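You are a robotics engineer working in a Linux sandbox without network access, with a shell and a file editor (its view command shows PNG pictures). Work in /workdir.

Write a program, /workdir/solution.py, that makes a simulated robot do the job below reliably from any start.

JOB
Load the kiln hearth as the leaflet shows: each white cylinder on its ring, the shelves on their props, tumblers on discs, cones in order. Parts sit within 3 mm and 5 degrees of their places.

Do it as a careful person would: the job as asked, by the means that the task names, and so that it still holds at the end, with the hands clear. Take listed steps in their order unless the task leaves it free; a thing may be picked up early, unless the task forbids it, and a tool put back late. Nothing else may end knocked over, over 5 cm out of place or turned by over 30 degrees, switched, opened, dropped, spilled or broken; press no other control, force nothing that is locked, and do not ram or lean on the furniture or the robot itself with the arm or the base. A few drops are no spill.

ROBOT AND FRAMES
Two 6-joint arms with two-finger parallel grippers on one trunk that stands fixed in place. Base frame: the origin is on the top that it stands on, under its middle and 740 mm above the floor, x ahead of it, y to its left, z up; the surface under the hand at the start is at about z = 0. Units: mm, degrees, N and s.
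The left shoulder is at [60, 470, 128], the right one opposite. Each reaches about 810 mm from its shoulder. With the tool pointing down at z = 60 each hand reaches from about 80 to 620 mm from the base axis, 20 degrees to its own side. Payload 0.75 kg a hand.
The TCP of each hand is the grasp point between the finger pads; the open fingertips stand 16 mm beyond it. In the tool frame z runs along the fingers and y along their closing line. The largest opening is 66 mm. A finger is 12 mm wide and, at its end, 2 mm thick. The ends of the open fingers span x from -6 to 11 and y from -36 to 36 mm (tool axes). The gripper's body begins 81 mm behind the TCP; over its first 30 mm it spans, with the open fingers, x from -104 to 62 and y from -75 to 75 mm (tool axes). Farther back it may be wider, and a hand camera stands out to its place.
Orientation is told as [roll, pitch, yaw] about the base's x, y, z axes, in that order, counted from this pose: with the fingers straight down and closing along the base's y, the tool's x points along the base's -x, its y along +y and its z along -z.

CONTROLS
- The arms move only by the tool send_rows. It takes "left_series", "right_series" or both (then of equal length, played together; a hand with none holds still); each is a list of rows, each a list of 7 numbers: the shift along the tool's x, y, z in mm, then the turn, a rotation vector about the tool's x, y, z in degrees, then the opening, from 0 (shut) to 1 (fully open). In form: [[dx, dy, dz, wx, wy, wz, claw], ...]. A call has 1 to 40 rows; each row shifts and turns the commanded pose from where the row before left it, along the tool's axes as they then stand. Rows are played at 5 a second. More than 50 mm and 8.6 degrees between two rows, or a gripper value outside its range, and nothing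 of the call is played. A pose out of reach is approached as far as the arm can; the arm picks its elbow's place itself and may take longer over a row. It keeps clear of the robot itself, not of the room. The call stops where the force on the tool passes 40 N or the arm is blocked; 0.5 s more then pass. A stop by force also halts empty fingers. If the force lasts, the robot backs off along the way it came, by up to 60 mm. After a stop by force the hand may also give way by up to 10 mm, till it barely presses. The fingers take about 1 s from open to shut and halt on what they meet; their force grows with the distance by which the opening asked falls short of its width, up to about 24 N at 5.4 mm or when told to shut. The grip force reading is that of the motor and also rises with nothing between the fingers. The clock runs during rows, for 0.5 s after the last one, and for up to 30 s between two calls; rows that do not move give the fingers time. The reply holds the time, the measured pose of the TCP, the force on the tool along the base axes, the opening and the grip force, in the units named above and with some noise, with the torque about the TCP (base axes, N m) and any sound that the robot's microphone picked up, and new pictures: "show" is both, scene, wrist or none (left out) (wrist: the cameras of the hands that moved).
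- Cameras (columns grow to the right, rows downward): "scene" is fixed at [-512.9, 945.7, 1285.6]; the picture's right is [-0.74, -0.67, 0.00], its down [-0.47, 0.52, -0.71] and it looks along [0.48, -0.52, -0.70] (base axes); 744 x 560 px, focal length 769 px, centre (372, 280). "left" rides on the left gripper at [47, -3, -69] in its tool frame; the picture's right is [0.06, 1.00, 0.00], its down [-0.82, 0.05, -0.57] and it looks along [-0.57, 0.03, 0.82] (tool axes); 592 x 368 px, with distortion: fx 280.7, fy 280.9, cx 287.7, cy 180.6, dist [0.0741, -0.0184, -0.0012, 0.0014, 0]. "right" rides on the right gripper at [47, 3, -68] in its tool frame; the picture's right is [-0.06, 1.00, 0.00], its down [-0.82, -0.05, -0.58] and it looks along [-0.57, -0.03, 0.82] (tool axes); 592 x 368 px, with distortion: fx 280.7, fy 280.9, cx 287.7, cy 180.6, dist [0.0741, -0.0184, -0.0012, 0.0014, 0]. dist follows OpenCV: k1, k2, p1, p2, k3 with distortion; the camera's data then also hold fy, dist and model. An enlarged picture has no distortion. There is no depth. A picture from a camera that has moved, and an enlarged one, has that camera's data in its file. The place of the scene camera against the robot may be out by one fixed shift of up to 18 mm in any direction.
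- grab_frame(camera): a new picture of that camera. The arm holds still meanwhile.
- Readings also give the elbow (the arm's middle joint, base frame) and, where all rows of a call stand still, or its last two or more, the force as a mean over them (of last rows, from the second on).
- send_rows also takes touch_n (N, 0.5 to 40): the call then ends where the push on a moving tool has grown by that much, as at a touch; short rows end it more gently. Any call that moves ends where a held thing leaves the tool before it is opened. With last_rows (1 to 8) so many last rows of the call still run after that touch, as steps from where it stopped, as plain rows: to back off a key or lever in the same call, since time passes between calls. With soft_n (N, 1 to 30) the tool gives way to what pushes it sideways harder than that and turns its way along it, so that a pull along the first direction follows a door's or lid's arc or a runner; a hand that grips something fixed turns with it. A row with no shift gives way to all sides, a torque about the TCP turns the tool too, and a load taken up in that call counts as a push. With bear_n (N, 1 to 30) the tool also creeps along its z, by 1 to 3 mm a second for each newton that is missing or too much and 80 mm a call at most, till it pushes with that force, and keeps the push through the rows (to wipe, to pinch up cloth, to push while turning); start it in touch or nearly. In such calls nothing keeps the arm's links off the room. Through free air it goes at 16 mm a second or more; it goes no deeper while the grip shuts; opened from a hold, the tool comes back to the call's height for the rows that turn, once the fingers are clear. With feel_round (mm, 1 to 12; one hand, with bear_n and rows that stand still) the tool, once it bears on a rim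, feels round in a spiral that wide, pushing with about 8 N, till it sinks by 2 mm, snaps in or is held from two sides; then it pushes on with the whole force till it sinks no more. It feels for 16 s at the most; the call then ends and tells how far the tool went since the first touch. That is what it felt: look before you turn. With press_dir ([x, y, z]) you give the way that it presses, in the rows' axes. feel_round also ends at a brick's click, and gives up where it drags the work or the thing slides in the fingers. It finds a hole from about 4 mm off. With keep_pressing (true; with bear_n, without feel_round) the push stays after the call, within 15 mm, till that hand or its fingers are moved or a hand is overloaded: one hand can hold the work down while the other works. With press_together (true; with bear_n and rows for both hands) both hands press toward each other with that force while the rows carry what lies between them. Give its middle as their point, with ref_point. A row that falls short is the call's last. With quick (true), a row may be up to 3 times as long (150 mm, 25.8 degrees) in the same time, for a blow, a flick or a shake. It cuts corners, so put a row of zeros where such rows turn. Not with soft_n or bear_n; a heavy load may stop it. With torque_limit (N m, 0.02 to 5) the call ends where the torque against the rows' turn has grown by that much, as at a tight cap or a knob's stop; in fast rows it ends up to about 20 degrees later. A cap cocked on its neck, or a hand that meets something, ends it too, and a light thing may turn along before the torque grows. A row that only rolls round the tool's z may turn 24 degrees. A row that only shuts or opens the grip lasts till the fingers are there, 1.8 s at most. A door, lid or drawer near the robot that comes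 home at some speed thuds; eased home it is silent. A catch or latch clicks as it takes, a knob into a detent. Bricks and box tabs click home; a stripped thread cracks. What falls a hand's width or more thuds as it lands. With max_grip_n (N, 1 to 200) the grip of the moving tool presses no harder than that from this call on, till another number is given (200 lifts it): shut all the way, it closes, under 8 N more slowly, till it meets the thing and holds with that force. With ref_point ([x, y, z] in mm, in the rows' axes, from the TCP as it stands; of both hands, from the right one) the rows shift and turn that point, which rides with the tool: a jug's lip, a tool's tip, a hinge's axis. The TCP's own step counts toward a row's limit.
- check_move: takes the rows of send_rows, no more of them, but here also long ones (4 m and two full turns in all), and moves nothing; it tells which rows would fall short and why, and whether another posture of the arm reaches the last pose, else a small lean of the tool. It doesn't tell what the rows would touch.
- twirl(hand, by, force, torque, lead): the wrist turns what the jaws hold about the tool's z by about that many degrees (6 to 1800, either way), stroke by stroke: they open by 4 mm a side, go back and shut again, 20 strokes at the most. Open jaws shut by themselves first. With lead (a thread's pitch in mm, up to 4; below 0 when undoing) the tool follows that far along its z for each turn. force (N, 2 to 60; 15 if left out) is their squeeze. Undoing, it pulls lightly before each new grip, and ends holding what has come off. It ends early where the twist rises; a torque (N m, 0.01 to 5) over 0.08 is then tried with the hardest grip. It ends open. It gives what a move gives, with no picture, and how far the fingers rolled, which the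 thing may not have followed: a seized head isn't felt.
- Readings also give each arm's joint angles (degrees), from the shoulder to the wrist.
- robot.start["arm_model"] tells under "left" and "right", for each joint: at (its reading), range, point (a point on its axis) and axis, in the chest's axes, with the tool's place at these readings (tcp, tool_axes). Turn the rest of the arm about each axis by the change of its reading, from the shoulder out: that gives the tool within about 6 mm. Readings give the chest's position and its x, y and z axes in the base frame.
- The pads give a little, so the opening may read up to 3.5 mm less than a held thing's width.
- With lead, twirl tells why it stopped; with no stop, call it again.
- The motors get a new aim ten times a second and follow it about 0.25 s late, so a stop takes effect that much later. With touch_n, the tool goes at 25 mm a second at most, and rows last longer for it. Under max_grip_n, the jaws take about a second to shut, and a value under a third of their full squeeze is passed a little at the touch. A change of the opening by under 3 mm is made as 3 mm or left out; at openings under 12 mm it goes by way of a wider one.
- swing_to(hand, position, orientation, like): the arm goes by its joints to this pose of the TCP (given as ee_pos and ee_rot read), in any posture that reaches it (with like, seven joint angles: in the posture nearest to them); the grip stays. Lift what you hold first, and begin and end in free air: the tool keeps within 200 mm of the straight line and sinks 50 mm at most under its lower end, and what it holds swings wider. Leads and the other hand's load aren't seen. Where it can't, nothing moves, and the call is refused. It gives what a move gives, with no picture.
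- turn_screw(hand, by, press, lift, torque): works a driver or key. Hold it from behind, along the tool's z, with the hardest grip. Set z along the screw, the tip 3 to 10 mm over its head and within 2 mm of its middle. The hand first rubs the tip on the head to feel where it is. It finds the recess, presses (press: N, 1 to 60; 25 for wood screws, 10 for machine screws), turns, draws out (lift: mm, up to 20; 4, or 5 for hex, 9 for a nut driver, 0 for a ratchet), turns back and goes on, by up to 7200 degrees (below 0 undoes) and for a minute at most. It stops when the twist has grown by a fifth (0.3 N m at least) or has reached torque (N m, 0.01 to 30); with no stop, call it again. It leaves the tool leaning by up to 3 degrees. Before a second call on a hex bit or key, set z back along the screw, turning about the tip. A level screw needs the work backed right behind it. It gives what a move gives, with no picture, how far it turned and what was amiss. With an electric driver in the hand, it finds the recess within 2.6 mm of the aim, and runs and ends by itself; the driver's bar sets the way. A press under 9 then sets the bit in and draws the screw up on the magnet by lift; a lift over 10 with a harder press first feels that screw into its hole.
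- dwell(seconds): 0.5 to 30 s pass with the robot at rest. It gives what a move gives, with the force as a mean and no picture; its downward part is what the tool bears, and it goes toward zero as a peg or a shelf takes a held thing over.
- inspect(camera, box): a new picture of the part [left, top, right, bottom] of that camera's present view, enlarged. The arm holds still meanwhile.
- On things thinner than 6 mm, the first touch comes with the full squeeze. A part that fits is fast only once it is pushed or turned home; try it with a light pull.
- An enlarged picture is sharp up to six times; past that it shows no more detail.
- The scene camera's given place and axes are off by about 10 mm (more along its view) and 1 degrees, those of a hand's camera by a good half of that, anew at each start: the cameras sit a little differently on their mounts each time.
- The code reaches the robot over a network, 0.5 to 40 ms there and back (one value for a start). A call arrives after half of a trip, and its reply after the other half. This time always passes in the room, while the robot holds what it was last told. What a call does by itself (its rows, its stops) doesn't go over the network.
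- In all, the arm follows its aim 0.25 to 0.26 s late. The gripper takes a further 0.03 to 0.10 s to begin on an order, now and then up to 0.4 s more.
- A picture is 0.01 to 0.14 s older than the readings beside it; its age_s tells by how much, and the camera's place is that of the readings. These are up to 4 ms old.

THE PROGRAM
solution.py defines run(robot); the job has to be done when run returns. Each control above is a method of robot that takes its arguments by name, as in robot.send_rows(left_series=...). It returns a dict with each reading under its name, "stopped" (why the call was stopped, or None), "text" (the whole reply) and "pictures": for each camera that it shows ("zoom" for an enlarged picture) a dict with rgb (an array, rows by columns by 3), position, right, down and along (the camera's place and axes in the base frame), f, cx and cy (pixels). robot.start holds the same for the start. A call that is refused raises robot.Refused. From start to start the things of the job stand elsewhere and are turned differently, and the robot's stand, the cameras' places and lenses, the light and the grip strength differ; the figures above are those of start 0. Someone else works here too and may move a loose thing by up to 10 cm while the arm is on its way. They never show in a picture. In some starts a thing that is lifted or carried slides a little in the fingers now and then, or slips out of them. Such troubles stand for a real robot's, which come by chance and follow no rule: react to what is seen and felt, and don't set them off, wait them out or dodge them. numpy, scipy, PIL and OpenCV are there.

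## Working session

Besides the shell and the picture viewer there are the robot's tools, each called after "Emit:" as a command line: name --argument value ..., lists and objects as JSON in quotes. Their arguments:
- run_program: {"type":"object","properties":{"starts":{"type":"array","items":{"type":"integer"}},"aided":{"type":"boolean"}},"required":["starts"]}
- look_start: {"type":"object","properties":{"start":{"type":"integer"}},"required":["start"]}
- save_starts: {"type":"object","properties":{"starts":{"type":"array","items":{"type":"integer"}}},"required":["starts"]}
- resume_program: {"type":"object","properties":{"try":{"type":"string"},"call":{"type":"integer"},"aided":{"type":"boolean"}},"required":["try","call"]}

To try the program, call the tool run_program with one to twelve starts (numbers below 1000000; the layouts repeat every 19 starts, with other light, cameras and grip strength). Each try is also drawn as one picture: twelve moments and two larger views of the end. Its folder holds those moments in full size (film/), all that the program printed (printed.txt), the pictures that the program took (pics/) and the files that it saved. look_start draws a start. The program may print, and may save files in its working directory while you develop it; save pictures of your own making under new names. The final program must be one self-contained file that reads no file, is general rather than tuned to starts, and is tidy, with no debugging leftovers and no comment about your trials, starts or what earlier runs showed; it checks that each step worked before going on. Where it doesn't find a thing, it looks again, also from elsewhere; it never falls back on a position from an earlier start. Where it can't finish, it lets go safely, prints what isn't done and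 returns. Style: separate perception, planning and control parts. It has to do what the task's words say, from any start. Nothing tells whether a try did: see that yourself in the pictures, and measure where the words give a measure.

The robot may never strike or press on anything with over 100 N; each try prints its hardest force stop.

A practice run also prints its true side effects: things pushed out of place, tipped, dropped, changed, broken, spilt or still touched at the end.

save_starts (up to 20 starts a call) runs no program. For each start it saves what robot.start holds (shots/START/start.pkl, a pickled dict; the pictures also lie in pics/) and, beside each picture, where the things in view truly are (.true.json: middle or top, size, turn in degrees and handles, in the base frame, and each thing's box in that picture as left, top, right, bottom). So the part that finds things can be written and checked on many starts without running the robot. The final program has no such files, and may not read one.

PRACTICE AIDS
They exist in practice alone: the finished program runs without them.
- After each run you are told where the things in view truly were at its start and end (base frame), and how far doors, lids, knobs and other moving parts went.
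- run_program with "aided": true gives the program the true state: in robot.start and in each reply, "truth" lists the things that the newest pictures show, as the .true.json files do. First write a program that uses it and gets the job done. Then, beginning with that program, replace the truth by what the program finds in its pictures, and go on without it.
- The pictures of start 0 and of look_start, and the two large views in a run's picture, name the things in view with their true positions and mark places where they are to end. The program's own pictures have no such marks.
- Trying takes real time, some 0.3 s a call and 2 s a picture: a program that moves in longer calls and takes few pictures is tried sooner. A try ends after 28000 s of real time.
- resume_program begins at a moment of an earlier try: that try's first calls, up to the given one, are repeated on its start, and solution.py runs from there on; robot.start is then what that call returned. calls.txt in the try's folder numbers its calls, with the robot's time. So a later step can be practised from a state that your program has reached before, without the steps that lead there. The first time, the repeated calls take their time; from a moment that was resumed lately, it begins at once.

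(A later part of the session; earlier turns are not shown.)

```bash
cd /workdir; cat src/g1_cell.py src/g3_handling.py
```

```text
# ======================================================================================================
# Control: both arms among the things on the table
# ======================================================================================================

class Cell:
    def __init__(self, robot):
        self.world = World()
        self.arms = [Arm(robot, hand) for hand in SIDES]
        self.cameras = {arm: WristCamera(robot, arm, self.arms) for arm in self.arms}
        self.scene = SceneCamera(robot, self.arms)

    def partner(self, arm):
        return self.arms[arm is self.arms[0]]

    def obstacles(self, arm, *without):
        return [GROUND, *self.world.bodies(*without), *self.partner(arm).bodies()]

    def go(self, arm, goal, held=None):
        """Take an arm, and the part that it holds, round everything known to a posture."""
        load = held and Body(held.shape, inverse(arm.tool) @ held.pose)
        opening = max(arm.opening, arm.asked_opening)
        if np.isnan(goal).any():
            raise Trouble(f"the {arm.hand} arm can't reach that far")
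        route = plan_route(arm.model, arm.joints, goal, opening, self.obstacles(arm, held), load)
        if route is None:
            raise Trouble(f"the {arm.hand} arm has no free way")
        try:
            arm.follow(route, 28.0 if held else 42.0)
        finally:
            if held:
                held.pose = arm.tool @ load.pose

    def park(self, arm, watched=None, rank=0):
        """Fold an arm away, if it can be, so that the scene camera sees the most of the hearth or of some points."""
        middle = WORKTOP[0] if self.world.hearth is None else self.world.hearth.position[:2]
        watched = watched or [level_grid(middle, 130, 170, 25) + height * Z for height in (40, 200)]
        postures = parking_postures(arm.model, self.obstacles(arm), self.scene.pose[:3, 3], watched)
        for posture in np.roll(postures, -rank, axis=0)[:2].repeat(2, axis=0):
            with contextlib.suppress(Trouble):
                if travel(arm.joints, posture) > 8:
                    self.go(arm, posture)
                return

    def make_way(self, arm):
        if travel(self.partner(arm).joints, PARKS).min() > 8:
            self.park(self.partner(arm))

    def post_watch(self, arm, thing, goal):
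        """Bring the idle hand round to watch a held part come down to its goal; returns the camera that can do so."""
        watcher, landed = self.partner(arm), part(thing.kind, goal)
        joints = arm.model.joints(goal @ inverse(thing.pose) @ arm.tool)
        obstacles = self.obstacles(watcher, thing) + arm_bodies(arm.model.frames(joints), WIDEST)
        eye = arm.model.camera(joints)[:3, 3]
        for posture in watching_postures(watcher.model, watcher.joints, landed, eye, obstacles)[:12:4]:
            with contextlib.suppress(Trouble):
                watcher.asked_opening = WIDEST
                self.go(watcher, posture)
                return self.cameras[watcher]
        self.make_way(arm)
        return self.scene


# ======================================================================================================
# Control: picking and placing, guided by the cameras
# ======================================================================================================

NUDGES = np.vstack([np.zeros((2, 3)), at_height(polygon(0.8, 3), 0)])   # of the aim, on each try at a recess
IN_HAND = (1.2, 0.3, 1.2, 0.5, 1.0, 0.7)   # the spread of a held part's pose, along the tool's axes


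class Handler:
    """Carries out one transfer."""

    def __init__(self, cell, transfer, slot):
        self.cell, self.world, self.transfer, self.slot = cell, cell.world, transfer, slot
        self.arm, self.thing = transfer.arm, transfer.thing
        self.camera, self.calibrated = cell.cameras[self.arm], self.arm.model
        self.witness = cell.scene            # the camera that gives a second view of the placing
        self.width, self.opening = float(transfer.grasp.widths), float(transfer.grasp.openings)
        self.origin = self.thing.pose
        self.grip = self.first_grip = None   # the tool's pose in the frame of the part, while that is held
        self.mishap = None                   # where the tool was when trouble came

    @property
    def others(self):
        return self.world.bodies(self.thing)

    def lose(self, thing, why):
        self.world.forget(thing)
        raise Lost(f"the {thing.kind.name} {why}", thing.position)

    def check_surroundings(self, spot):
        """Make sure that the loose parts round a spot are still where they were."""
        near = [other for other in self.world.loose
                if other is not self.thing and np.linalg.norm(other.position - spot) < 200]
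        if near:
            points = np.vstack([other.corners for other in near])
            views = [self.camera.view(points, 1.1), self.cell.scene.view(points, 1.1)]
            for other in near:
                if not still_there(views, other, self.world.bodies(other)):
                    self.lose(other, "is no longer where it was")

    def sight_resting(self, views, reach):
        """Measure the part; as the level that it rests on is known, an error of height is the arm's."""
        arm, thing = self.arm, self.thing
        fit = fit_resting(views, thing, self.others, reach)
        found = part(thing.kind, fit.shift @ thing.pose)
        log(f"   sight {twist_between(thing.pose, found.pose)} sup {fit.support:.2f} ev {fit.evidence:.0f}"); snap("sight", views, [found], self.others)  # dev
        if fit.support < 0.4 and fit.expected > 25:
            self.lose(thing, "is not where it should be")
        thing.pose, thing.sure = seated(found), thing.sure or fit.support > 0.66
        if np.linalg.norm(turn_vector(fit.shift[:3, :3])) > 30 and thing.kind.turns:
            raise Trouble(f"the {thing.kind.name} is turned otherwise than it seemed")
        arm.model = arm.model.moved(make_pose(position=thing.position - found.position))

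    def close_up(self, padding=1.4):
        return [self.camera.view(self.thing.corners, padding)]

    def approach(self):
        """Bring the open fingers round the part; returns the grasp in the part's frame."""
        arm, thing, cell = self.arm, self.thing, self.cell
        grip = inverse(thing.pose) @ self.transfer.tool
        cell.make_way(arm)
        arm.asked_opening = self.opening
        cell.go(arm, arm.model.joints(lookout(arm.model, self.transfer.tool, self.opening, cell.obstacles(arm))))
        self.sight_resting(self.close_up(1.8), 8.0)
        self.check_surroundings(thing.position)
        if Relief(self.others).hand_room((thing.pose @ grip)[None], self.opening)[0] < 0.6 * TIGHTEST:
            raise Trouble(f"there is no room for that grasp on the {thing.kind.name}")
        up = way_out(thing.pose @ grip)
        arm.glide(shifted(thing.pose @ grip, HOVER * up), 20.0)
        self.sight_resting(self.close_up(), 4.0)
        arm.settle(shifted(thing.pose @ grip, HOVER * up), 1.2)
        arm.glide(shifted(thing.pose @ grip, 4 * up), 10.0)
        self.sight_resting(self.close_up(), 3.0)
        arm.settle(shifted(thing.pose @ grip, 4 * up), 0.9)
        arm.glide(thing.pose @ grip, 3.0, free=False)
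        log("   at grasp", twist_between(thing.pose @ grip, arm.tool))  # dev
        return grip

    def grasp(self):
        """Shut the fingers on the part, and measure where that has left it."""
        arm, thing, grip = self.arm, self.thing, self.approach()
        arm.set_fingers(0)
        log(f"   gap {arm.opening:.1f} of {self.width:.1f}", twist_between(thing.pose @ grip, arm.tool))  # dev
        if not arm.holding or not -4.5 < arm.opening - self.width < (4.0 if thing.kind in CONES else 1.5):
            raise Trouble(f"the fingers did not close squarely on the {thing.kind.name}")
        across, closing = arm.tool[:3, :2].T
        centring = closing * (closing @ twist_between(thing.pose @ grip, arm.tool)[:3])
        righting = motion(np.append(centring, across * self.transfer.skew), transform(arm.tool, PADS))
        centred = Body(thing.shape, righting @ thing.pose)
        views = self.close_up()
        fit = register(views, [centred], centred.position, (0.7, 0.7, 0.3, 0.5, 0.5, 1.5), 1.5, self.others)
        log(f"   closed {twist_between(np.eye(4), inverse(arm.tool) @ fit.shift @ arm.tool, 9 * Z)} sup {fit.support:.2f} ev {fit.evidence:.0f}"); snap("closed", views, [Body(thing.shape, fit.shift @ centred.pose)], self.others)  # dev
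        self.origin = thing.pose = fit.shift @ centred.pose
        self.grip = self.first_grip = inverse(thing.pose) @ arm.tool

    def push(self):
        """Push the part along with the fingertips, step by step and only while it yields."""
        arm, thing, shift = self.arm, self.thing, self.transfer.goal[:3, 3] - self.thing.position
        grip = self.approach()
        start = thing.pose @ grip
        for tool in straight_line(start, shifted(start, shift), 10.0)[1:]:
            arm.glide(tool, 4.0, free=False)
            log("   pushing", twist_between(tool, arm.tool)[:3], arm.force)  # dev
            if (tool - arm.tool)[:3, 3] @ unit(shift) > 5.5:
                break
        arm.back_off(-6 * unit(shift))
        thing.pose = shifted(thing.pose, (arm.tool - start)[:3, 3] * [1, 1, 0])
        self.lose(thing, "was pushed aside")

    def raise_part(self):
        self.move_part(shifted(self.thing.pose, HOVER * Z), 9.0)
        self.arm.model = self.calibrated
        self.sight_held(self.close_up())

    def track(self):
        self.thing.pose = self.arm.tool @ inverse(self.grip)

    def move_part(self, pose, stride, within=None, free=True):
        """Take the held part in a straight line to a pose, and settle it there if a tolerance is given."""
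        try:
            self.arm.glide(pose @ self.grip, stride, free)
            if within:
                self.arm.settle(pose @ self.grip, within)
        finally:
            self.track()

    def sight_held(self, views):
        arm, thing = self.arm, self.thing
        if not arm.holding:
            raise Trouble(f"the {thing.kind.name} slipped out")
        self.track()
        fit = fit_held(views, thing, arm.tool, self.first_grip, self.others)
        snap("held", views, [Body(thing.shape, fit.shift @ thing.pose)], self.others)  # dev
        self.adopt(fit)
        return fit

    def adopt(self, fit):
        """Take over a fit of the held part, if the pictures bear it out."""
        if fit.support > 0.4:
            self.thing.pose = fit.shift @ self.thing.pose
            self.grip = inverse(self.thing.pose) @ self.arm.tool

    def look_over_load(self):
        """Views of the part from the hand and from afar, lined up with the load; and the arm's error's covariance."""
        arm, world, pivot = self.arm, self.world, transform(self.arm.tool, PADS)
        load, others = world.load, world.bodies(*world.load)
        near = [*self.close_up(), self.camera.view(np.vstack([body.corners for body in load]), 1.0)]
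        place = part(self.thing.kind, world.target(self.slot))
        afar = [self.witness.view(np.vstack([self.thing.corners, place.corners]), 1.2)]
        fit = line_up(near, load, pivot, self.camera.DRIFT, 2.5, others)
        arm.model = arm.model.moved(inverse(fit.shift))
        check = line_up(afar, load, pivot, self.witness.DRIFT, 2.5, others)
        log(f"   drift {twist_between(np.eye(4), fit.shift, pivot)} sup {fit.support:.2f} ev {fit.evidence:.0f} scene {twist_between(np.eye(4), check.shift, pivot)[:3]} {check.support:.2f}/{check.evidence:.0f}"); snap("drift", [near[1], *afar], load, others)  # dev
        if max(fit.support, check.support) < 0.3 and fit.expected > 100:
            raise Shifted("the hearth is no longer where it was")
        if self.slot.depth and self.slot.bases:   # a socket leaves so little play that its plaque is measured each time
            plaque = world.loaded[self.slot.bases[0]]
            found = register(near, [plaque], plaque.position, (1, 1, 0.1, 0.05, 0.05, 1), 3.0, world.bodies(plaque))
            log(f"   plaque {twist_between(np.eye(4), found.shift, plaque.position)} {found.support:.2f}/{found.evidence:.0f}")  # dev
            if found.support > 0.5:
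                plaque.pose = found.shift @ plaque.pose
                line_up(afar, [plaque], pivot, (0.4, 0.4, 0.4, 0.02, 0.02, 0.02), 1.0, world.bodies(plaque))
        blank_edges([near[0], *afar], load, others, 0.8)
        return near[:1], afar, doubt(fit, self.camera.DRIFT)

    def sight_over_load(self):
        """Measure the held part against the load: with the hand's camera, and then what that leaves open from afar."""
        near, afar, spread = self.look_over_load()
        spread = spread + doubt(self.sight_held(near), tool_spread(self.arm.tool, IN_HAND))
        fit = fit_from_afar(afar, self.thing, transform(self.arm.tool, PADS), spread, self.others)
        log(f"   afar {twist_between(np.eye(4), fit.shift, fit.pivot)} {fit.support:.2f}/{fit.evidence:.0f}")  # dev
        self.adopt(fit)

    def bring_above(self, goals):
        """Carry the part over the best of the goals; returns that goal and the height from which to let go."""
        arm, thing, relief = self.arm, self.thing, Relief(self.others)
        for _ in range(4):
            goal, drop = plan_placing(arm, thing, self.width, goals, relief)
            above = shifted(goal, HOVER * Z)
            if np.linalg.norm(twist_between(thing.pose, above)) < 10:
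                return goal, drop
            self.cell.make_way(arm)
            self.cell.go(arm, arm.model.joints(above @ self.grip), thing)
            self.sight_held(self.close_up())
        raise Trouble(f"the {thing.kind.name} keeps moving in the fingers")

    def lower(self, pose, depth):
        """Bring the part down to a pose: without pressing on a level, and into a recess while it goes on sinking."""
        def height():
            return self.thing.position[2] - pose[2, 3]

        if not depth:
            self.move_part(shifted(pose, 0.007 * self.thing.shape.bounds[1] * Z), 3.0, free=False)
        before = np.inf
        while depth and 1.2 < height() < before - 0.7:
            before = height()
            self.move_part(shifted(pose, max(before - 4.5, -2.0) * Z), 3.0, free=False)

    def has_arrived(self, pose, depth, slack):
        """Whether the held part is near enough to a pose to be let go."""
        across, height, angle = map(np.linalg.norm, np.split(twist_between(pose, self.thing.pose), [2, 3]))
        if depth:
            return angle < 3 * slack and across < 2 * slack and height < 0.4 * depth
        return angle < 3 * slack and across < slack and height < 3 * slack

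    def set_down(self, pose, depth, slack):
        """Settle the part just over a pose and lower it; again, but for a socket, if friction has led it astray."""
        for growth in (1.0,) if depth == SOCKET_DEPTH else (1.0, 1.15, 1.3):
            self.move_part(shifted(pose, (depth + 2.8) * Z), 5.0, 0.6 * slack)
            above = twist_between(pose, self.thing.pose)  # dev
            if self.thing.position[2] - pose[2, 3] > depth + 5.3:   # something is in the way
                log("   in the way", above)  # dev
                break
            self.lower(pose, depth)
            log("   lowered", above[:3], twist_between(pose, self.thing.pose), self.arm.force)  # dev
            if self.has_arrived(pose, depth, growth * slack):
                break

    def aim(self, goal, final):
        """Measure the held part; returns the goal, brought up to date."""
        if not final:
            self.sight_held(self.close_up())
            return goal
        self.sight_over_load()
        return nearest_symmetry(self.thing.kind, self.world.target(self.slot), goal)

    def place(self, goals, final):
        """Set the part down at one of the goals, let go once it is seen there, and see where it has come to rest."""
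        depth, slack = (self.slot.depth, 0.9) if final else (0.0, 2.0)
        for attempt, nudge in enumerate(NUDGES):
            goal, drop = self.bring_above(goals)
            if not final:
                self.check_surroundings(goal[:3, 3])
            elif depth == SOCKET_DEPTH:
                self.witness = self.cell.post_watch(self.arm, self.thing, goal)
                log("   witness", self.witness.name)  # dev
            for height in (12, 5) if depth == SOCKET_DEPTH else (12,):
                self.move_part(shifted(self.aim(goal, final), (drop + depth + height) * Z), 10.0)
            goal = self.aim(goal, final)
            self.set_down(shifted(goal, drop * Z + nudge * (depth > 0)), depth, slack)
            goal = self.aim(goal, final)
            log("   at goal", twist_between(shifted(goal, drop * Z), self.thing.pose))  # dev
            if self.has_arrived(shifted(goal, drop * Z), depth, slack * (1.9 + 0.3 * attempt)):
                return self.release(goal, final)
            self.lift()
        raise Trouble(f"the {self.thing.kind.name} does not go into its place")

    def straighten(self, goal):
        """Set a part right where it lies, with its riders in it."""
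        self.set_down(self.aim(goal, True), 0.0, 0.7)
        self.release(goal, True)

    def release(self, goal, final):
        self.let_go(goal)
        self.sight_resting(sum(self.look_over_load()[:2], []) if final else self.close_up(), 5.0)

    def lift(self):
        self.arm.back_off(HOVER * Z)
        self.track()

    def let_go(self, goal):
        self.arm.set_fingers(self.opening)
        self.thing.pose, self.grip = goal, None
        self.arm.back_off(HOVER * way_out(self.arm.tool))

    def put_aside(self):
        """Get rid of the held part: on a free spot, or where it was taken, or else on whatever lies under it."""
        thing, relief = self.thing, Relief(self.others)
        self.lift()
        for downs in (thing.kind.rests[:1], thing.kind.rests, None):
            goals = relay_poses(thing.kind, relief, self.world, thing.position, downs) if downs else self.origin[None]
            try:
                return self.place(goals, False)
            except Trouble as trouble:
                log("   put aside:", trouble)  # dev
                if self.grip is None:
                    raise
                if not self.arm.holding:
                    return self.recover()
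        with contextlib.suppress(Trouble):
            self.arm.back_off(Z * (relief.height(thing.corners) - thing.corners[:, 2]).max())
        self.track()
        self.let_go(thing.pose)
        self.lose(thing, "had to be let go")

    def recover(self):
        """After trouble, leave the hand empty and clear of the part."""
        arm = self.arm
        if self.grip is not None and arm.holding and not self.world.riders(self.thing):
            return self.put_aside()
        if arm.holding:
            arm.set_fingers(self.opening)
        if self.grip is not None:
            self.track()
        arm.back_off(HOVER * way_out(arm.tool))
        if self.grip is not None:
            self.lose(self.thing, "slipped out")

    def run(self):
        try:
            if not self.width:
                return self.push()
            self.grasp()
            if self.world.riders(self.thing):
                return self.straighten(self.transfer.goal)
            self.raise_part()
            self.place(self.transfer.goal[None], self.transfer.final)
        except Trouble as trouble:
            log("TROUBLE", trouble)  # dev
            self.mishap = self.arm.tool[:3, 3]
            self.recover()
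            raise
        finally:
            self.arm.model = self.calibrated
            self.cell.make_way(self.arm)
```

```bash
cd /workdir; cat src/e3_transfers.py src/h_job.py
```

```text
# ======================================================================================================
# Planning: the transfers that take a part to its place
# ======================================================================================================

@dataclass
class Transfer:
    """One hand takes a part with one grasp and sets it down at a goal; the cost includes what must follow."""
    thing: Part
    arm: object
    grasp: Grasps
    tool: np.ndarray
    skew: float
    goal: np.ndarray
    final: bool
    cost: float


def way_out(tool):
    """The direction nearest to up in which open fingers slide off a part."""
    return unit(Z - tool[:3, 1] * tool[2, 1])


def lookout(model, tool, opening, obstacles):
    """A pose back from a grasp, from which the hand's camera sees the part and the way down to it is free."""
    hover = shifted(tool, HOVER * way_out(tool))
    for distance, share in itertools.product((110, 80, 140, 55), (0, 0.35, 0.7, 1)):
        pose = shifted(tool, distance * unit((1 - share) * way_out(tool) - share * tool[:3, 2]))
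        _, row, depth = transform(inverse(pose @ model.mount), transform(tool, 20 * Z))
        joints = model.joints(straight_line(pose, hover, 15.0))
        if abs(row) < 0.5 * depth and joint_room(joints).min() > 1:
            gaps = arm_clearance(model, joints, opening, obstacles, limit=16)
            if gaps.min() >= gaps[-1] - 1:
                return pose
    return hover


def relay_poses(kind, relief, world, near, downs):
    """Poses in which a part can be set down on free spots."""
    poses = []
    for down in downs:
        rest = kind.resting(down, 0, 0, 0, 0)
        radius = np.linalg.norm(transform(rest, kind.shape.corners)[:, :2], axis=1).max()
        spots = relief.free_spots(world, radius, near, 16 if len(downs) == 1 else 8)
        poses += [kind.resting(down, *spot, yaw) for spot in spots for yaw in kind.yaws(down, 30)]
    return np.array(poses).reshape(-1, 4, 4)


def overhanging_poses(kind, relief, world):
    """Poses in which a cone lies on a board with its thin half over the edge."""
    lying = kind.resting(kind.rests[1], 0, 0, BOARD_TOP, 0)
    outwards = turn(Z * -np.degrees(np.arctan2(lying[1, 2], lying[0, 2])))
    poses, corners = [], at_height(rectangle(*BOARD_SIZE), 0)
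    for board, (start, end) in itertools.product(world.boards, zip(corners, np.roll(corners, -1, 0))):
        axes = np.column_stack([cross(unit(end - start), Z), unit(end - start), Z])
        poses += [board.pose @ make_pose(axes @ outwards, spot) @ lying for spot in along(start, end, 28.0)]
    poses = np.array(poses)
    return poses[(relief.room(shifted(poses, 5 * Z), kind.shape.solids[0].surface) > 11)
                 & world.on_table(poses[:, :3, 3])]


def laid_down(thing):
    """The part as it would lie at the table's level, if it fell over to the nearest of its rests."""
    downs = np.array([(thing.pose @ thing.kind.symmetries)[:, :3, :3] @ down for down in thing.kind.rests])
    down = min(downs.reshape(-1, 3), key=lambda direction: direction[2])
    pose = motion(np.append(np.zeros(3), unit(cross(down, -Z)) * angle_between(down, -Z)), thing.position) @ thing.pose
    return part(thing.kind, shifted(pose, -transform(pose, thing.shape.corners)[:, 2].min() * Z))


def pushing_spots(thing, way):
    """Spots for the fingertips behind a steep side of a part: each with its gap to the part, and a cost."""
    axes = np.array([way, cross(Z, way), Z])
    points = thing.surface @ axes.T
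    for side, height, gap in itertools.product((0.5, 0.15, 0.85), (0.25, 0.4, 0.7), (11, 19, 29)):
        _, across, up = points.min(0) + np.ptp(points, axis=0) * [0, side, height]
        lane = points[np.abs(points[:, 1] - across) < 7]
        back = lane[lane[:, 2] > up + 3, 0].min(initial=np.inf)
        if back < lane[:, 0].min(initial=np.inf) + 0.8 * (up - points[:, 2].min()) + 3:
            yield np.array([back - gap, across, up]) @ axes, gap, 10 * abs(side - 0.5) + 5 * height + gap / 8


def pick_costs(arm, thing, relief):
    """For each grasp on a part: its cost, the tool's pose and its skew, which is tried if nothing else is easy."""
    grasps, options = GRASPS[thing.kind], []
    for skew in SKEWS:
        costs, tools = station_costs(arm.model, thing.kind, thing.pose[None], grasps.skewed(skew), relief, arm.joints)
        options.append((costs[0] + 0.9 * abs(skew), tools[0], np.full(len(grasps.costs), skew)))
        if options[0][0].min() < 15 or thing.kind in (DISC, SHELF):
            break
    columns = [np.array(column) for column in zip(*options)]
    return [column[columns[0].argmin(0), np.arange(len(grasps.costs))] for column in columns]


def plan_placing(arm, thing, width, goals, relief):
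    """The best of the goals for a part as it lies in the fingers, turned as suits the hand.

    Also returns from how high the part has to be let go, if the fingertips would touch down before it.
    """
    grip = inverse(thing.pose) @ arm.tool
    grasp = Grasps(grip[None], np.array([width]), transform(grip, PADS)[None], np.zeros(1))
    for drop in (0.0, 1.5, 3.0, 4.5):
        costs, tools = station_costs(arm.model, thing.kind, shifted(goals, drop * Z), grasp, relief, arm.joints)
        if costs.min(initial=np.inf) < np.inf:
            return shifted(tools[costs.argmin(), 0] @ inverse(grip), -drop * Z), drop
    raise Trouble(f"the {thing.kind.name} can't be set down as it is held")


class Planner:
    """Chooses the next transfer, and shuns those that have failed."""

    def __init__(self, world, arms):
        self.world, self.arms = world, arms
        self.random = np.random.default_rng(0)
        self.failures = []   # transfers, each with how much it counts against its grasp

    def penalties(self, kind):
        """For each arm and grasp, a cost that grows ever faster with the failures of grasps like it."""
        grasps = GRASPS[kind]
        counts = np.zeros((len(self.arms), len(grasps.costs)))
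        for failed, weight in self.failures:
            if failed.thing.kind is kind:
                angles = angle_between(grasps.tools[:, :3, 2], failed.grasp.tools[:3, 2])
                alike = np.exp(-(angles / 15) ** 2) * (np.abs(grasps.widths - failed.grasp.widths) < 1)
                counts += weight * np.outer([1.0 if arm is failed.arm else 0.4 for arm in self.arms], alike)
        return 2 * counts + 3 * counts ** 2

    def transfer(self, thing, target, ignored=()):
        """The first transfer of the best way that brings a part to the target; with none, to any free spot.

        A way is one transfer, or leads over up to three free spots where the part is taken anew.
        """
        kind, grasps, relief = thing.kind, GRASPS[thing.kind], Relief(self.world.bodies(thing, *ignored))
        handling = grasps.costs + self.penalties(kind)
        everything = np.ones(handling.shape, bool)

        def costs_at(poses, wanted):
            costs = np.full((len(poses), *wanted.shape), np.inf)
            for index, arm in enumerate(self.arms):
                costs[:, index, wanted[index]] = station_costs(arm.model, kind, poses, grasps[wanted[index]], relief)[0]
            return costs

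        def cheapest(totals, goals, final):
            goal, arm, grasp = np.unravel_index(totals.argmin(), totals.shape)
            return Transfer(thing, self.arms[arm], grasps[grasp], tools[arm, grasp], skews[arm, grasp],
                            goals[goal], final, totals.min())

        picks, tools, skews = map(np.array, zip(*(pick_costs(arm, thing, relief) for arm in self.arms)))
        picks, ends = picks + handling, [thing.pose] if target is None else [thing.pose, target]
        places = np.full(picks.shape, np.inf) if target is None else costs_at(target[None], everything)[0]
        best = cheapest((picks + places)[None], [target], True)
        least = picks.min() + (0 if target is None else (places + handling).min() + RELAY_COST)
        for downs in (kind.rests[:1], kind.rests):
            if least == np.inf or best.cost < least + (1.5 if len(downs) == 1 else 15):
                break
            relays = relay_poses(kind, relief, self.world, np.array(ends)[:, :3, 3], downs)
            if kind in CONES and len(downs) > 1:
                relays = np.vstack([relays, overhanging_poses(kind, relief, self.world)])
            if len(relays):
                wanted = (picks < picks.min() + 8) | (places < places.min() + 5) if len(downs) == 1 else everything
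                stations = costs_at(relays, wanted)
                onward, arrivals = np.zeros(len(relays)), places
                for _ in range(0 if target is None else 3):
                    onward = (stations + handling + arrivals).min((1, 2)) + RELAY_COST
                    arrivals = np.minimum(places, (stations + onward[:, None, None]).min(0))
                onward += np.linalg.norm(relays[:, None, :3, 3] - np.array(ends)[:, :3, 3], axis=2).sum(1) / 500
                relayed = cheapest(picks + stations + onward[:, None, None], relays, False)
                best = relayed if relayed.cost < best.cost else best
        return best

    def push_outcomes(self, thing, shifts, relief):
        """For rows of ever longer shifts: how hard a part is to lift once it is pushed so far; infinite if it jams."""
        points, flat = thing.surface, laid_down(thing)
        sunk = (relief.widened(-4)[relief.indices(points + shifts[..., None, :])] - points[:, 2]).max(-1)
        levels = relief.height(flat.surface + shifts[..., None, :]).max(-1)
        free = np.maximum.accumulate(sunk, axis=1) < sunk[0, 0] + 5
        free &= self.world.on_table(flat.position + shifts)
        lying, lifts = free & (levels < max(SLAT_TOP, points[:, 2].min()) + 2), np.where(free, 40.0, np.inf)
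        poses = shifted(np.tile(flat.pose, (lying.sum(), 1, 1)), shifts[lying] + np.outer(levels[lying], Z))
        grasps = GRASPS[thing.kind]
        for arm in self.arms:
            costs = station_costs(arm.model, thing.kind, poses, grasps, relief)[0] + grasps.costs
            lifts[lying] = np.minimum(lifts[lying], costs.min(1))
        return lifts + np.maximum(shoulder_distance(flat.position + shifts) - 560, 0) / 10

    def push(self, thing):
        """The push with the fingertips that takes a part to where it is easiest to lift.

        Its outcome is hard to foresee, so the choice among pushes that seem alike is left to chance.
        """
        ways, lengths = at_height(polygon(1, 16), 0), np.arange(-20, 220, 10)
        relief, with_thing = Relief(self.world.bodies(thing)), Relief(self.world.bodies())
        outcomes = self.push_outcomes(thing, ways[:, None] * np.maximum(lengths, 0)[:, None], relief)
        outcomes += np.where(lengths < 25, np.inf, lengths / 25) + self.random.uniform(0, 6, (len(ways), 1))
        fan = [make_pose(turn(Z * yaw)) @ tool for tool, *_ in grasp_fan(np.zeros(3), Y, 0, depth=0.0, step=15)
               if tool[2, 2] < -0.6 for yaw in range(0, 360, 20)]
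        options = [(row, shifted(tool, spot), gap, cost) for row, way in enumerate(ways) if outcomes[row].min() < np.inf
                   for spot, gap, cost in pushing_spots(thing, way) for tool in fan]
        plans, tried = [], np.array([failed.tool[:3, 3] for failed, _ in self.failures]).reshape(-1, 3)
        for arm in self.arms if options else ():
            rows, tools, gaps, costs = map(np.array, zip(*options))
            costs = costs + hand_costs(arm.model, tools, 2 * FINGER_GAP, with_thing)
            costs += 8 * (np.linalg.norm(tools[:, None, :3, 3] - tried, axis=2) < 12).sum(1)
            best = np.argsort(costs + outcomes[rows].min(1))[:1500]
            shifts = np.maximum(lengths + gaps[best, None] - 6, 0)[..., None] * ways[rows[best], None]
            on_way = shifted(tools[best].repeat(len(lengths), axis=0), shifts.reshape(-1, 3))
            on_way = hand_costs(arm.model, on_way, 2 * FINGER_GAP, relief).reshape(len(best), -1)
            totals = costs[best, None] + np.maximum.accumulate(on_way, axis=1) + outcomes[rows[best]]
            row, length = np.unravel_index(totals.argmin(), totals.shape)
            tool, goal = tools[best[row]], shifted(thing.pose, shifts[row, length])
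            fingertips = Grasps(inverse(thing.pose) @ tool, 0.0, np.zeros(3), 0.0)
            plans.append(Transfer(thing, arm, fingertips, tool, 0, goal, False, totals.min()))
        return min((plan for plan in plans if plan.cost < np.inf), key=lambda plan: plan.cost, default=None)

    def with_clearing(self, transfer, target, kept=()):
        """The transfer, or one that takes a neighbour out of its way if that is worth it."""
        thing = transfer.thing
        spots = np.array([thing.position] if target is None else [thing.position, target[:3, 3]])
        gaps = {other: other.distance(spots).min() - thing.shape.bounds[1]
                for other in self.world.loose if other is not thing and other not in kept}
        near = sorted((other for other in gaps if gaps[other] < 70), key=gaps.get)
        if transfer.cost < 12 or not near or self.transfer(thing, target, near).cost + 9 >= transfer.cost:
            return transfer
        costs = {other: self.transfer(thing, target, [other]).cost for other in near[:4]}
        for other in sorted(costs, key=costs.get):
            clearing = self.transfer(other, None)
            if not kept:
                clearing = self.with_clearing(clearing, None, [thing])
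            if clearing.cost < np.inf and (transfer.cost == np.inf or clearing.cost + costs[other] < transfer.cost):
                return clearing
        return transfer

    def topmost(self, thing, spare_riders=True):
        """The part itself or, if others lie over it, the one of them that has to go first."""
        lifted = [part(thing.kind, shifted(thing.pose, height * Z)) for height in (8, 25, 50)]
        spared = self.world.riders(thing) if spare_riders else []
        over = [other for other in self.world.parts if other.position[2] > thing.position[2] + 2
                and other not in spared and any(overlap(body, other, 2.5) for body in lifted)]
        return self.topmost(max(over, key=lambda other: other.position[2]), False) if over else thing

    def options(self, slot):
        """Parts, each with the pose that it has to be taken to (None: out of the way), to get on with a slot."""
        place, loose = part(slot.kind, self.world.target(slot)), self.world.loose
        lifted = part(slot.kind, shifted(place.pose, 2 * Z))
        there = [thing for thing in loose if overlap(lifted, thing, -3.0)]
        if self.topmost(place) not in [place, *there]:
            return [(self.topmost(place), None)]
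        strangers = [thing for thing in there if thing.kind is not slot.kind or len(there) > 1]
        things = self.world.strays or strangers or there or [thing for thing in loose if thing.kind is slot.kind]
        if not things:   # the part may be hidden under one that does not lie flat
            things = [thing for thing in loose if misplacement(thing, laid_down(thing).pose)[1] > 8]
        return [(top, place.pose if top is thing and top.kind is slot.kind and there in ([], [top]) else None)
                for thing in things for top in [self.topmost(thing)]]

    def next_transfer(self, slot):
        """The transfer that brings a slot nearer to being loaded; None if there is none."""
        plans = [(self.transfer(thing, target), target) for thing, target in self.options(slot)]
        for transfer, target in sorted(plans, key=lambda plan: plan[0].cost + 10 * (plan[1] is None)):
            transfer = self.with_clearing(transfer, target)
            if transfer.cost < np.inf:
                return transfer
        for stray in self.world.strays:   # the load shuts it in, and has to make way
            gaps = {thing: thing.distance(stray.corners).min() for thing in self.world.loaded.values()}
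            if min(gaps.values(), default=np.inf) < 70:
                return self.removal(min(gaps, key=gaps.get))
        return None

    def removal(self, thing):
        """The transfer that takes a part, or what lies over it, to a free spot; None if there is none."""
        transfer = self.with_clearing(self.transfer(self.topmost(thing, False), None), None)
        return transfer if transfer.cost < np.inf else None

    def next_push(self, slot):
        """A push that frees one of the parts for a slot; None if there is none."""
        return next(filter(None, (self.push(thing) for thing, _ in self.options(slot))), None)


# ======================================================================================================
# The job
# ======================================================================================================

class Job:
    """Loads the leaflet's places in their order, and checks each."""

    MOST_STEPS = 18   # for any one place

    def __init__(self, robot):
        self.cell = Cell(robot)
        self.world = self.cell.world
        self.surveyor = Surveyor(self.cell)
        self.planner = Planner(self.world, self.cell.arms)
        self.steps, self.placings = Counter(), Counter()
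        self.uncovered = False

    @property
    def open_slots(self):
        return [slot for slot in PLAN if slot not in self.world.loaded]

    def prepare(self):
        self.surveyor.calibrate()
        self.surveyor.survey()

    def choose(self, slot):
        """The next transfer for a slot. While there is none, the parts for it are looked at anew; in the end, None."""
        world = self.world
        for _ in range(3):
            if not any(thing.kind is slot.kind for thing in world.loose):
                self.surveyor.search_everywhere()
            transfer = self.planner.next_transfer(slot)
            while not transfer and world.trim_clutter(slot.kind):
                transfer = self.planner.next_transfer(slot)
            transfer = transfer or self.planner.next_push(slot)
            if transfer:
                return transfer
            log("NOTE no transfer")  # dev
            for thing in [thing for thing in world.loose if thing.kind is slot.kind or thing in world.strays]:
                if thing in world.parts:
                    world.forget(thing)
                    self.surveyor.search(thing.position)
        return None

    def uncover(self, slot):
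        """Take the shelves off again, once, to look under them for a slot's part."""
        def shelves():
            return [thing for thing in self.world.loaded.values() if thing.kind is SHELF]

        if slot.kind not in self.world.missing or self.uncovered or not shelves():
            raise Trouble(f"no {slot.kind.name} was found that the hands can take")
        self.uncovered = True
        for _ in range(self.MOST_STEPS):
            if shelves() and (transfer := self.planner.removal(shelves()[0])):
                self.carry_out(transfer, slot)
        self.surveyor.search(self.world.hearth.position)

    def limit(self, slot):
        """The share of the tolerance that a part may use: the more often it was placed, the more."""
        return min(0.58 + 0.08 * self.placings[slot], 0.93)

    def review(self):
        """Look the load over; a part that others hold in place is only taken up again if it is beyond the tolerance."""
        free = [slot for slot, thing in self.world.loaded.items()
                if not slot.depth and self.planner.topmost(thing) is thing]
        self.surveyor.review({slot: self.limit(slot) + 0.06 if slot in free else 1.0 for slot in PLAN})

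    def advance(self, slot):
        """Count a part that is seen at a slot as loaded, or else make one transfer towards that."""
        self.steps[slot] += 1
        if self.steps[slot] > self.MOST_STEPS:
            raise Trouble(f"the {slot.name} could not be brought to its place")
        for thing in self.world.loose:
            if thing.kind is slot.kind and self.world.error(slot, thing) < self.limit(slot):
                return self.world.count_loaded(slot, thing)
        checkpoint(self)  # dev
        transfer = self.choose(slot)
        return self.carry_out(transfer, slot) if transfer else self.uncover(slot)

    def carry_out(self, transfer, slot):
        """Make a transfer. If it fails, take stock; and look the load over, if that happened near it."""
        log(f"{slot.name}: {transfer.thing.kind.name} at {transfer.thing.position} by {transfer.arm.hand} tilt {angle_between(transfer.tool[:3, 2], -Z):.0f} skew {transfer.skew} cost {transfer.cost:.1f} final {transfer.final} to {transfer.goal[:3, 3]}")  # dev
        self.world.unload(transfer.thing)
        handler = Handler(self.cell, transfer, slot)
        try:
            handler.run()
            self.placings[slot] += transfer.final
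            if transfer.final: log(f"RESULT {slot.name} {3 * self.world.error(slot, transfer.thing):.1f} mm {misplacement(transfer.thing, self.world.target(slot))[1]:.1f} deg")  # dev
        except Trouble as trouble:
            self.take_stock(transfer, trouble)
            if np.linalg.norm((handler.mishap - self.world.hearth.position)[:2]) < 220 + transfer.thing.shape.bounds[1]:
                self.review()

    def take_stock(self, transfer, trouble):
        """After a transfer has failed, find what has moved and note what to shun."""
        if isinstance(trouble, Shifted):
            self.surveyor.follow_hearth()
        else:
            self.planner.failures.append((transfer, 0.4 if isinstance(trouble, Lost) else 1.0))
        if isinstance(trouble, Lost):
            log("LOST", trouble)  # dev
            self.surveyor.search(trouble.near)

    def work(self):
        """Load everything; each layer is looked over before the next covers it, and all of them at the end."""
        for cover in (SHELF, DISC, YELLOW, None):
            stage = list(itertools.takewhile(lambda slot: slot.kind is not cover, PLAN))
            while self.open_slots and self.open_slots[0] in stage:
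                self.advance(self.open_slots[0])
                if not self.open_slots or self.open_slots[0] not in stage:
                    self.review()

    def withdraw(self):
        for arm in self.cell.arms:
            self.cell.park(arm)


def run(robot):
    job = Job(robot)
    try:
        job.prepare()
        job.work()
    except (Trouble, robot.Refused) as trouble:
        print(f"Stopped: {trouble}.")
    job.withdraw()
    names = [slot.name for slot in job.open_slots]
    print(f"Not loaded: {', '.join(names)}." if names else "The hearth is loaded as the leaflet shows.")
```

```bash
cd /workdir; cat src/b1_robot.py src/e1_routes.py
```

```text
# ======================================================================================================
# Models: the robot
# ======================================================================================================

SIDES = {"left": 1, "right": -1}
WIDEST = 66.0          # the gripper's largest opening
FINGERTIP = 16.0       # how far the fingertips stand beyond the TCP
PADS = 9.0 * Z         # where the pads usually touch a part, in the tool's frame
WRIST = 200.0          # from the wrist's centre to the TCP
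UPPER_ARM, FOREARM, ELBOW_CRANK = np.hypot(60, 300), 300.0, np.degrees(np.arctan2(60, 300))
JOINT_STEPS = np.array([[0, 0, 0], [0, 0, 0], [60, 0, 300], [200, 0, 0], [100, 0, 0], [105, 0, 0]], float)
JOINT_AXES = (2, 1, 1, 0, 1, 0)
FLANGE = make_pose(turn(Y * 90), X * 95)
USABLE_JOINTS = np.array([[-58, -85, 26, -115, 14, -165], [75.5, 64, 165, 115, 118, 165]], float)
STRAIGHTEST = 19.0     # the elbow's least angle on the way back from something
CAMERA_PLACE = np.array([47.0, -2.8, -68.5])   # the left hand's camera in its tool's frame, as drawn
PARKS = np.array([*([waist, lean, bend, 0, 105, 0] for lean, bend in ((-45, 115), (-25, 95))
                    for waist in (0, 20, -20, 40)),
                  [0, -62, 150, 0, 25, 0], [-40, -45, 145, 0, 25, 0], [-20, 22, 60, 0, 105, 0], [0, -10, 70, 0, 25, 0]])


def shoulder(side):
    return np.array([60.0, 470.0 * side, 128.0])


def shoulder_distance(points):
    return np.min([np.linalg.norm(points - shoulder(side), axis=-1) for side in SIDES.values()], axis=0)


def axis_turns(axis, angles):
    """Poses that turn about a coordinate axis."""
    i, j = (axis + 1) % 3, (axis + 2) % 3
    poses = np.tile(np.eye(4), (*np.shape(angles), 1, 1))
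    poses[..., i, i] = poses[..., j, j] = np.cos(np.radians(angles))
    poses[..., j, i] = np.sin(np.radians(angles))
    poses[..., i, j] = -poses[..., j, i]
    return poses


def joint_signs(side):
    return np.array([-side, 1, 1, -side, 1, -side])


def link_frames(side, joints):
    """The poses of the six links and of the tool, for one or many rows of joint angles."""
    angles = joints * joint_signs(side) - [0, 0, 90, 0, 0, 0]
    frames = [make_pose(position=shoulder(side))]
    for index, (axis, step) in enumerate(zip(JOINT_AXES, JOINT_STEPS)):
        link = axis_turns(axis, angles[..., index])
        link[..., :3, 3] = step
        frames.append(frames[-1] @ link)
    return np.stack([*frames[1:], frames[-1] @ FLANGE], axis=-3)


def solve_joints(side, tools):
    """The joint angles, elbow up and wrist bent down, for one or many tool poses; NaN where out of reach."""
    x, y, z = np.moveaxis(tools[..., :3, 3] - WRIST * tools[..., :3, 2] - shoulder(side), -1, 0)
    cosine = (x * x + y * y + z * z - UPPER_ARM ** 2 - FOREARM ** 2) / (2 * UPPER_ARM * FOREARM)
    bend = np.arccos(np.where(np.abs(cosine) < 1, cosine, np.nan))
    lean = np.arctan2(np.hypot(x, y), z) - np.arctan2(FOREARM * np.sin(bend), UPPER_ARM + FOREARM * cosine)
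    waist, lean, bend = np.degrees([np.arctan2(y, x), lean, bend])
    forearm = axis_turns(2, waist) @ axis_turns(1, lean + bend - 90)
    wrist = np.swapaxes(forearm[..., :3, :3], -1, -2) @ tools[..., :3, :3] @ FLANGE[:3, :3].T
    twist, pitch, roll = np.degrees([np.arctan2(wrist[..., 1, 0], -wrist[..., 2, 0]),
                                     np.arccos(np.clip(wrist[..., 0, 0], -1, 1)),
                                     np.arctan2(wrist[..., 0, 1], wrist[..., 0, 2])])
    return np.stack([waist, lean - ELBOW_CRANK, bend + ELBOW_CRANK, twist, pitch, roll], -1) * joint_signs(side)


def joint_room(joints):
    """The least angle that any joint has left within its usable range; negative outside of it."""
    room = np.minimum(joints - USABLE_JOINTS[0], USABLE_JOINTS[1] - joints).min(-1)
    return np.nan_to_num(room, nan=-90.0)


class ArmModel:
    """Where an arm's tool and camera truly are, given the angles that its motors read.

    The errors are: six joint offsets, six joint sags, the base's twist and the camera mount's twist.
    """

    SPREAD = np.array([3] * 6 + [0.01, 0.5, 0.5, 0.5, 0.5, 0.01] + [4, 4, 3, 0.5, 0.5, 0.5] + [5] * 3 + [0.7] * 3)

    def __init__(self, side, mount, errors=np.zeros(24)):
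        self.side, self.given_mount, self.errors = side, mount, errors
        self.base = motion(errors[12:18], shoulder(side) * [1, 1, 0])
        self.mount = mount @ motion(errors[18:], np.zeros(3))

    def moved(self, shift):
        """The same model with a correction in the base frame."""
        model = copy.copy(self)
        model.base = shift @ self.base
        return model

    def offsets(self, joints):
        frames = link_frames(self.side, joints)
        axes = np.stack([frames[..., i, :3, axis] for i, axis in enumerate(JOINT_AXES)], -2)
        weight = frames[..., 6:, :3, 3] - 110 * frames[..., 6:, :3, 2]
        levers = cross(weight - frames[..., :6, :3, 3], -Z)
        return self.errors[:6] + self.errors[6:12] * dot(axes, levers) * joint_signs(self.side) / 400

    def frames(self, joints):
        return self.base @ link_frames(self.side, joints + self.offsets(joints))

    def tool(self, joints):
        return self.frames(joints)[..., 6, :, :]

    def camera(self, joints):
        return self.tool(joints) @ self.mount

    def rough_joints(self, tools):
        return solve_joints(self.side, inverse(self.base) @ tools) - self.errors[:6]

    def joints(self, tools):
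        true = solve_joints(self.side, inverse(self.base) @ tools)
        return true - self.offsets(true - self.offsets(true))


def solids_shape(*solids):
    shape = Shape()
    shape.solids = list(solids)
    return shape


def finger_section(z, x_from, x_to, inner, flare, outer):
    """Corners of a cut through a finger, whose inner face flares towards the camera's side."""
    return [[x_from, inner, z], [x_to, inner + flare, z], [x_from, outer, z], [x_to, outer, z]]


FINGER = solids_shape(
    Solid(finger_section(16, -3, 6, 0, 0, 2.5) + finger_section(-8, -14, 17, 1.5, 3, 13)),
    Solid(finger_section(-8, -14, 17, 1.5, 3, 13) + finger_section(-50, -34, 38, 2, 9, 31)),
    block((-36, -8, -81), (40, 31, -50)))
OTHER_FINGER = solids_shape(*(Solid(solid.corners * [1, -1, 1]) for solid in FINGER.solids))
PALM = solids_shape(block((-42, -76, -112), (42, 76, -80)), block((38, -16, -92), (66, 16, -60)),
                    block((-106, -26, -158), (-40, 26, -100)), block((-45, -32, -170), (30, 32, -110)))
LINKS = {1: solids_shape(block((-24, -36, 110), (24, 36, 325)), block((0, -48, 272), (88, 48, 328))),
         2: solids_shape(block((-25, -48, -24), (70, 48, 24)), block((70, -24, -20), (205, 24, 20))),
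         3: solids_shape(block((-5, -40, -26), (125, 40, 26))),
         4: solids_shape(block((-20, -36, -30), (75, 36, 62)))}
PEDESTAL = solids_shape(Solid(np.vstack([at_height(polygon(112, 16), z) for z in (0, 22)])),
                        Solid(np.vstack([at_height(polygon(78, 16), z) for z in (0, 82)])),
                        Solid(np.vstack([at_height(polygon(60, 12), z) for z in (0, 170)])),
                        block((-200, -55, 0), (0, 55, 72)))
MAST = solids_shape(Solid(np.vstack([at_height(polygon(48, 16), z) for z in (0, 40)])),
                    Solid(np.vstack([at_height(polygon(38, 12), z) for z in (0, 110)])),
                    Solid(np.vstack([at_height(polygon(26, 8), 80), at_height(polygon(26, 8, -160), 520)])),
                    block((-190, -70, 500), (-40, 70, 780)))
STAND = [Body(PEDESTAL, make_pose(position=shoulder(side) * [1, 1, 0])) for side in SIDES.values()]
STAND.append(Body(MAST, np.eye(4)))
GUARD = solids_shape(*(Solid(np.vstack([at_height(polygon(radius, 16), z) for z in (0, top)]))
                       for radius, top in ((112, 80), (92, 200))))
GUARDS = [Body(GUARD, body.pose) for body in STAND[:2]]   # the arms refuse to take a hand nearer to a shoulder


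def finger_bodies(tool, opening):
    return [Body(FINGER, tool @ make_pose(position=Y * opening / 2)),
            Body(OTHER_FINGER, tool @ make_pose(position=-Y * opening / 2))]


def arm_bodies(frames, opening):
    """An arm's links, palm and fingers."""
    links = [Body(shape, frames[..., index, :, :]) for index, shape in LINKS.items()]
    return [*links, Body(PALM, frames[..., 6, :, :]), *finger_bodies(frames[..., 6, :, :], opening)]


# ======================================================================================================
# Planning: clearances, routes and viewpoints
# ======================================================================================================

def clearance(shape, poses, obstacles, limit=40.0):
    """For each pose of the shape, its least distance to the obstacles, up to the limit."""
    least = np.full(len(poses), float(limit))
    for solid in shape.solids:
        centres = transform_each(poses, solid.centre[None])[:, 0]
        for body in obstacles:
            frame = inverse(body.pose)
            for other in body.shape.solids:
                near = other.distance(transform(frame, centres)) - solid.radius < least
                if near.any():
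                    points = transform_each(frame @ poses[near], solid.surface)
                    least[near] = np.minimum(least[near], other.distance(points).min(1))
    return least


def arm_clearance(model, joints, opening, obstacles, load=None, limit=40.0):
    """For rows of joint angles, the least distance to the obstacles of the arm and of its load (a body in its tool)."""
    frames = model.frames(joints)
    moving = arm_bodies(frames, opening)
    if load is not None:
        moving.append(Body(load.shape, frames[:, 6] @ load.pose))
    upper_arm, rest = moving[0], moving[1:]
    gaps = [clearance(upper_arm.shape, upper_arm.pose, [body for body in obstacles if body not in STAND], limit)]
    gaps += [clearance(body.shape, body.pose, obstacles, limit) for body in rest]
    gaps += [clearance(body.shape, body.pose, GUARDS, limit) + 10 for body in rest[3:]]
    return np.min(gaps, axis=0).clip(max=limit)


def paced(side, path, stride):
    """A path of joint angles cut into rows of about the stride (mm), shorter ones at its start and end."""
    fine = np.vstack([np.linspace(a, b, int(np.abs(b - a).max() / 2) + 2) for a, b in zip(path, path[1:])])
    tools = link_frames(side, fine)[:, 6]
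    shift = np.linalg.norm(np.diff(tools[:, :3, 3], axis=0), axis=1)
    swing = np.linalg.norm(np.diff(tools[:, :3, :3], axis=0), axis=(1, 2)) * np.degrees(0.5 ** 0.5)
    done = np.concatenate([[0], np.cumsum(np.maximum(shift, 5.5 * swing) + 1e-6)])
    count = int(done[-1] / stride + min(2.0, done[-1] / 6)) + 1
    strides = np.minimum(np.minimum(np.arange(1, count + 1) / 2.5, np.arange(count, 0, -1) / 3), 1)
    marks = np.cumsum(strides) / strides.sum() * done[-1]
    return np.column_stack([np.interp(marks, done, column) for column in fine.T])


def raised(joints, angle):
    """The posture with the arm swung up at its shoulder and the tool pointing much as before."""
    change = angle * np.array([0, -1, 0, 0, np.cos(np.radians(joints[3])), 0])
    return np.clip(joints + change, np.minimum(USABLE_JOINTS[0], joints), np.maximum(USABLE_JOINTS[1], joints))


def upright(joints):
    """The posture with the elbow over the shoulder and the hand held high, free to swing round."""
    return np.array([joints[0], -10, 75, 0, 110, joints[5]])


def plan_route(model, start, goal, opening, obstacles, load=None, margin=28.0):
    """Joint angles that lead to the goal, as low as keeps the margin; None if there is no such route."""
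    angles = sorted(itertools.product((0, 7, 15, 26, 40), repeat=2), key=lambda pair: sum(pair) + max(pair))
    routes = [np.array([start, raised(start, up), raised(goal, down), goal]) for up, down in angles]
    routes += [np.array([start, raised(start, up), upright(start), upright(goal), raised(goal, down), goal])
               for up, down in angles[:9]]
    for wanted in (margin, 0.5 * margin):
        for corners in routes:
            path = np.vstack([start, paced(model.side, corners, 22.0)])
            gaps = arm_clearance(model, path, opening, obstacles, load, wanted + 1)
            gone = np.concatenate([[0], np.cumsum(np.linalg.norm(np.diff(model.tool(path)[:, :3, 3], axis=0), axis=1))])
            needed = np.minimum(np.minimum(gaps[0] + 0.08 * gone, gaps[-1] + 0.08 * (gone[-1] - gone)) - 2, wanted)
            if np.all(gaps >= needed):
                return corners[1:]
    return None


def travel(start, goals):
    """How long the way from one posture to others is, in degrees of the large joints."""
    return np.linalg.norm((goals - start) * [1, 1, 0.8, 0.5, 0.5, 0.35], axis=-1)


def viewpoints(model, target, distances, slants):
    """The postures in which the hand's camera is aimed at the target; slants count from the vertical."""
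    cameras = []
    for slant, bearing, spin in itertools.product(slants, range(0, 360, 30), range(0, 360, 30)):
        rotation = turn(Z * bearing) @ turn(Y * (180 + slant)) @ turn(Z * spin)
        cameras += [make_pose(rotation, target - distance * rotation[:, 2]) for distance in distances]
    joints = model.joints(np.array(cameras) @ inverse(model.mount))
    return joints[(joint_room(joints) > 6) & (np.abs(joints[:, 3]) < 80)]


def watching_postures(model, start, thing, other_eye, obstacles):
    """Postures, the best first, from which a hand's camera sees a part freely and crosswise to another eye."""
    postures = viewpoints(model, thing.position, (270, 350), (40, 55, 70))
    eyes, which = np.unique(model.camera(postures)[:, :3, 3].round(-1), axis=0, return_inverse=True)
    points = transform(thing.pose, thing.shape.samples[::3, :3]) + thing.shape.bounds[1] / 3 * Z
    unseen = np.array([np.any([body.hides(points, eye, 2.0) for body in obstacles], axis=0).mean() for eye in eyes])
    along_other = unit(eyes - thing.position) @ unit(other_eye - thing.position)
    costs = (4 * unseen + along_other ** 2)[which.ravel()] + travel(start, postures) / 300
    postures = postures[np.argsort(costs)[:min(60, (unseen[which] < 0.6).sum())]]
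    return postures[arm_clearance(model, postures, WIDEST, obstacles, limit=55) >= 55]


def hidden(model, posture, points, eye):
    """Which of the points an arm in a posture hides from an eye."""
    return np.any([body.hides(points, eye, 5.0) for body in arm_bodies(model.frames(posture), WIDEST)], axis=0)


def parking_postures(model, obstacles, eye, watched):
    """The postures in which an arm can rest safely; first those that hide the least of some sets of points."""
    shares = np.array([sum(hidden(model, posture, points, eye).mean() for points in watched) for posture in PARKS])
    risks = np.maximum(40 - arm_clearance(model, PARKS, WIDEST, obstacles), 0)
    order = np.argsort(400 * shares + 3 * risks + 1.5 * np.arange(len(PARKS)))
    return PARKS[order[risks[order] < risks.min() + 15]]


def calibration_postures(model, target, start, obstacles, count, random):
    """Postures that together tell the most about the arm's errors, in an order that keeps the way short."""
    joints = viewpoints(model, target, (270, 340, 430, 540), (8, 25, 40, 55))
    joints = joints[random.permutation(len(joints))[:500]]
    joints = joints[arm_clearance(model, joints, WIDEST, obstacles) >= 40]
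    cameras = model.camera(joints)
    weights = 300 / np.linalg.norm(cameras[:, :3, 3] - target, axis=1)[:, None, None] / np.repeat([0.3, 0.12], 3)
    effects = []
    for errors in model.errors + 0.01 * np.diag(ArmModel.SPREAD):
        change = ArmModel(model.side, model.given_mount, errors).camera(joints) @ np.linalg.inv(cameras)
        shifts = transform_each(change, target[None])[:, 0] - target
        effects.append(100 * np.hstack([shifts, turn_vector(change[:, :3, :3])]))
    effects = np.stack(effects, 1) * weights
    gains, known, chosen = effects @ np.swapaxes(effects, 1, 2), np.eye(len(ArmModel.SPREAD)), []
    for _ in range(min(count, len(joints))):
        best = np.linalg.slogdet(known + gains)[1].argmax()
        known, gains[best] = known + gains[best], 0
        chosen.append(joints[best])
    ordered = [start]
    while chosen:
        ordered.append(chosen.pop(travel(ordered[-1], np.array(chosen)).argmin()))
    return ordered[1:]
```

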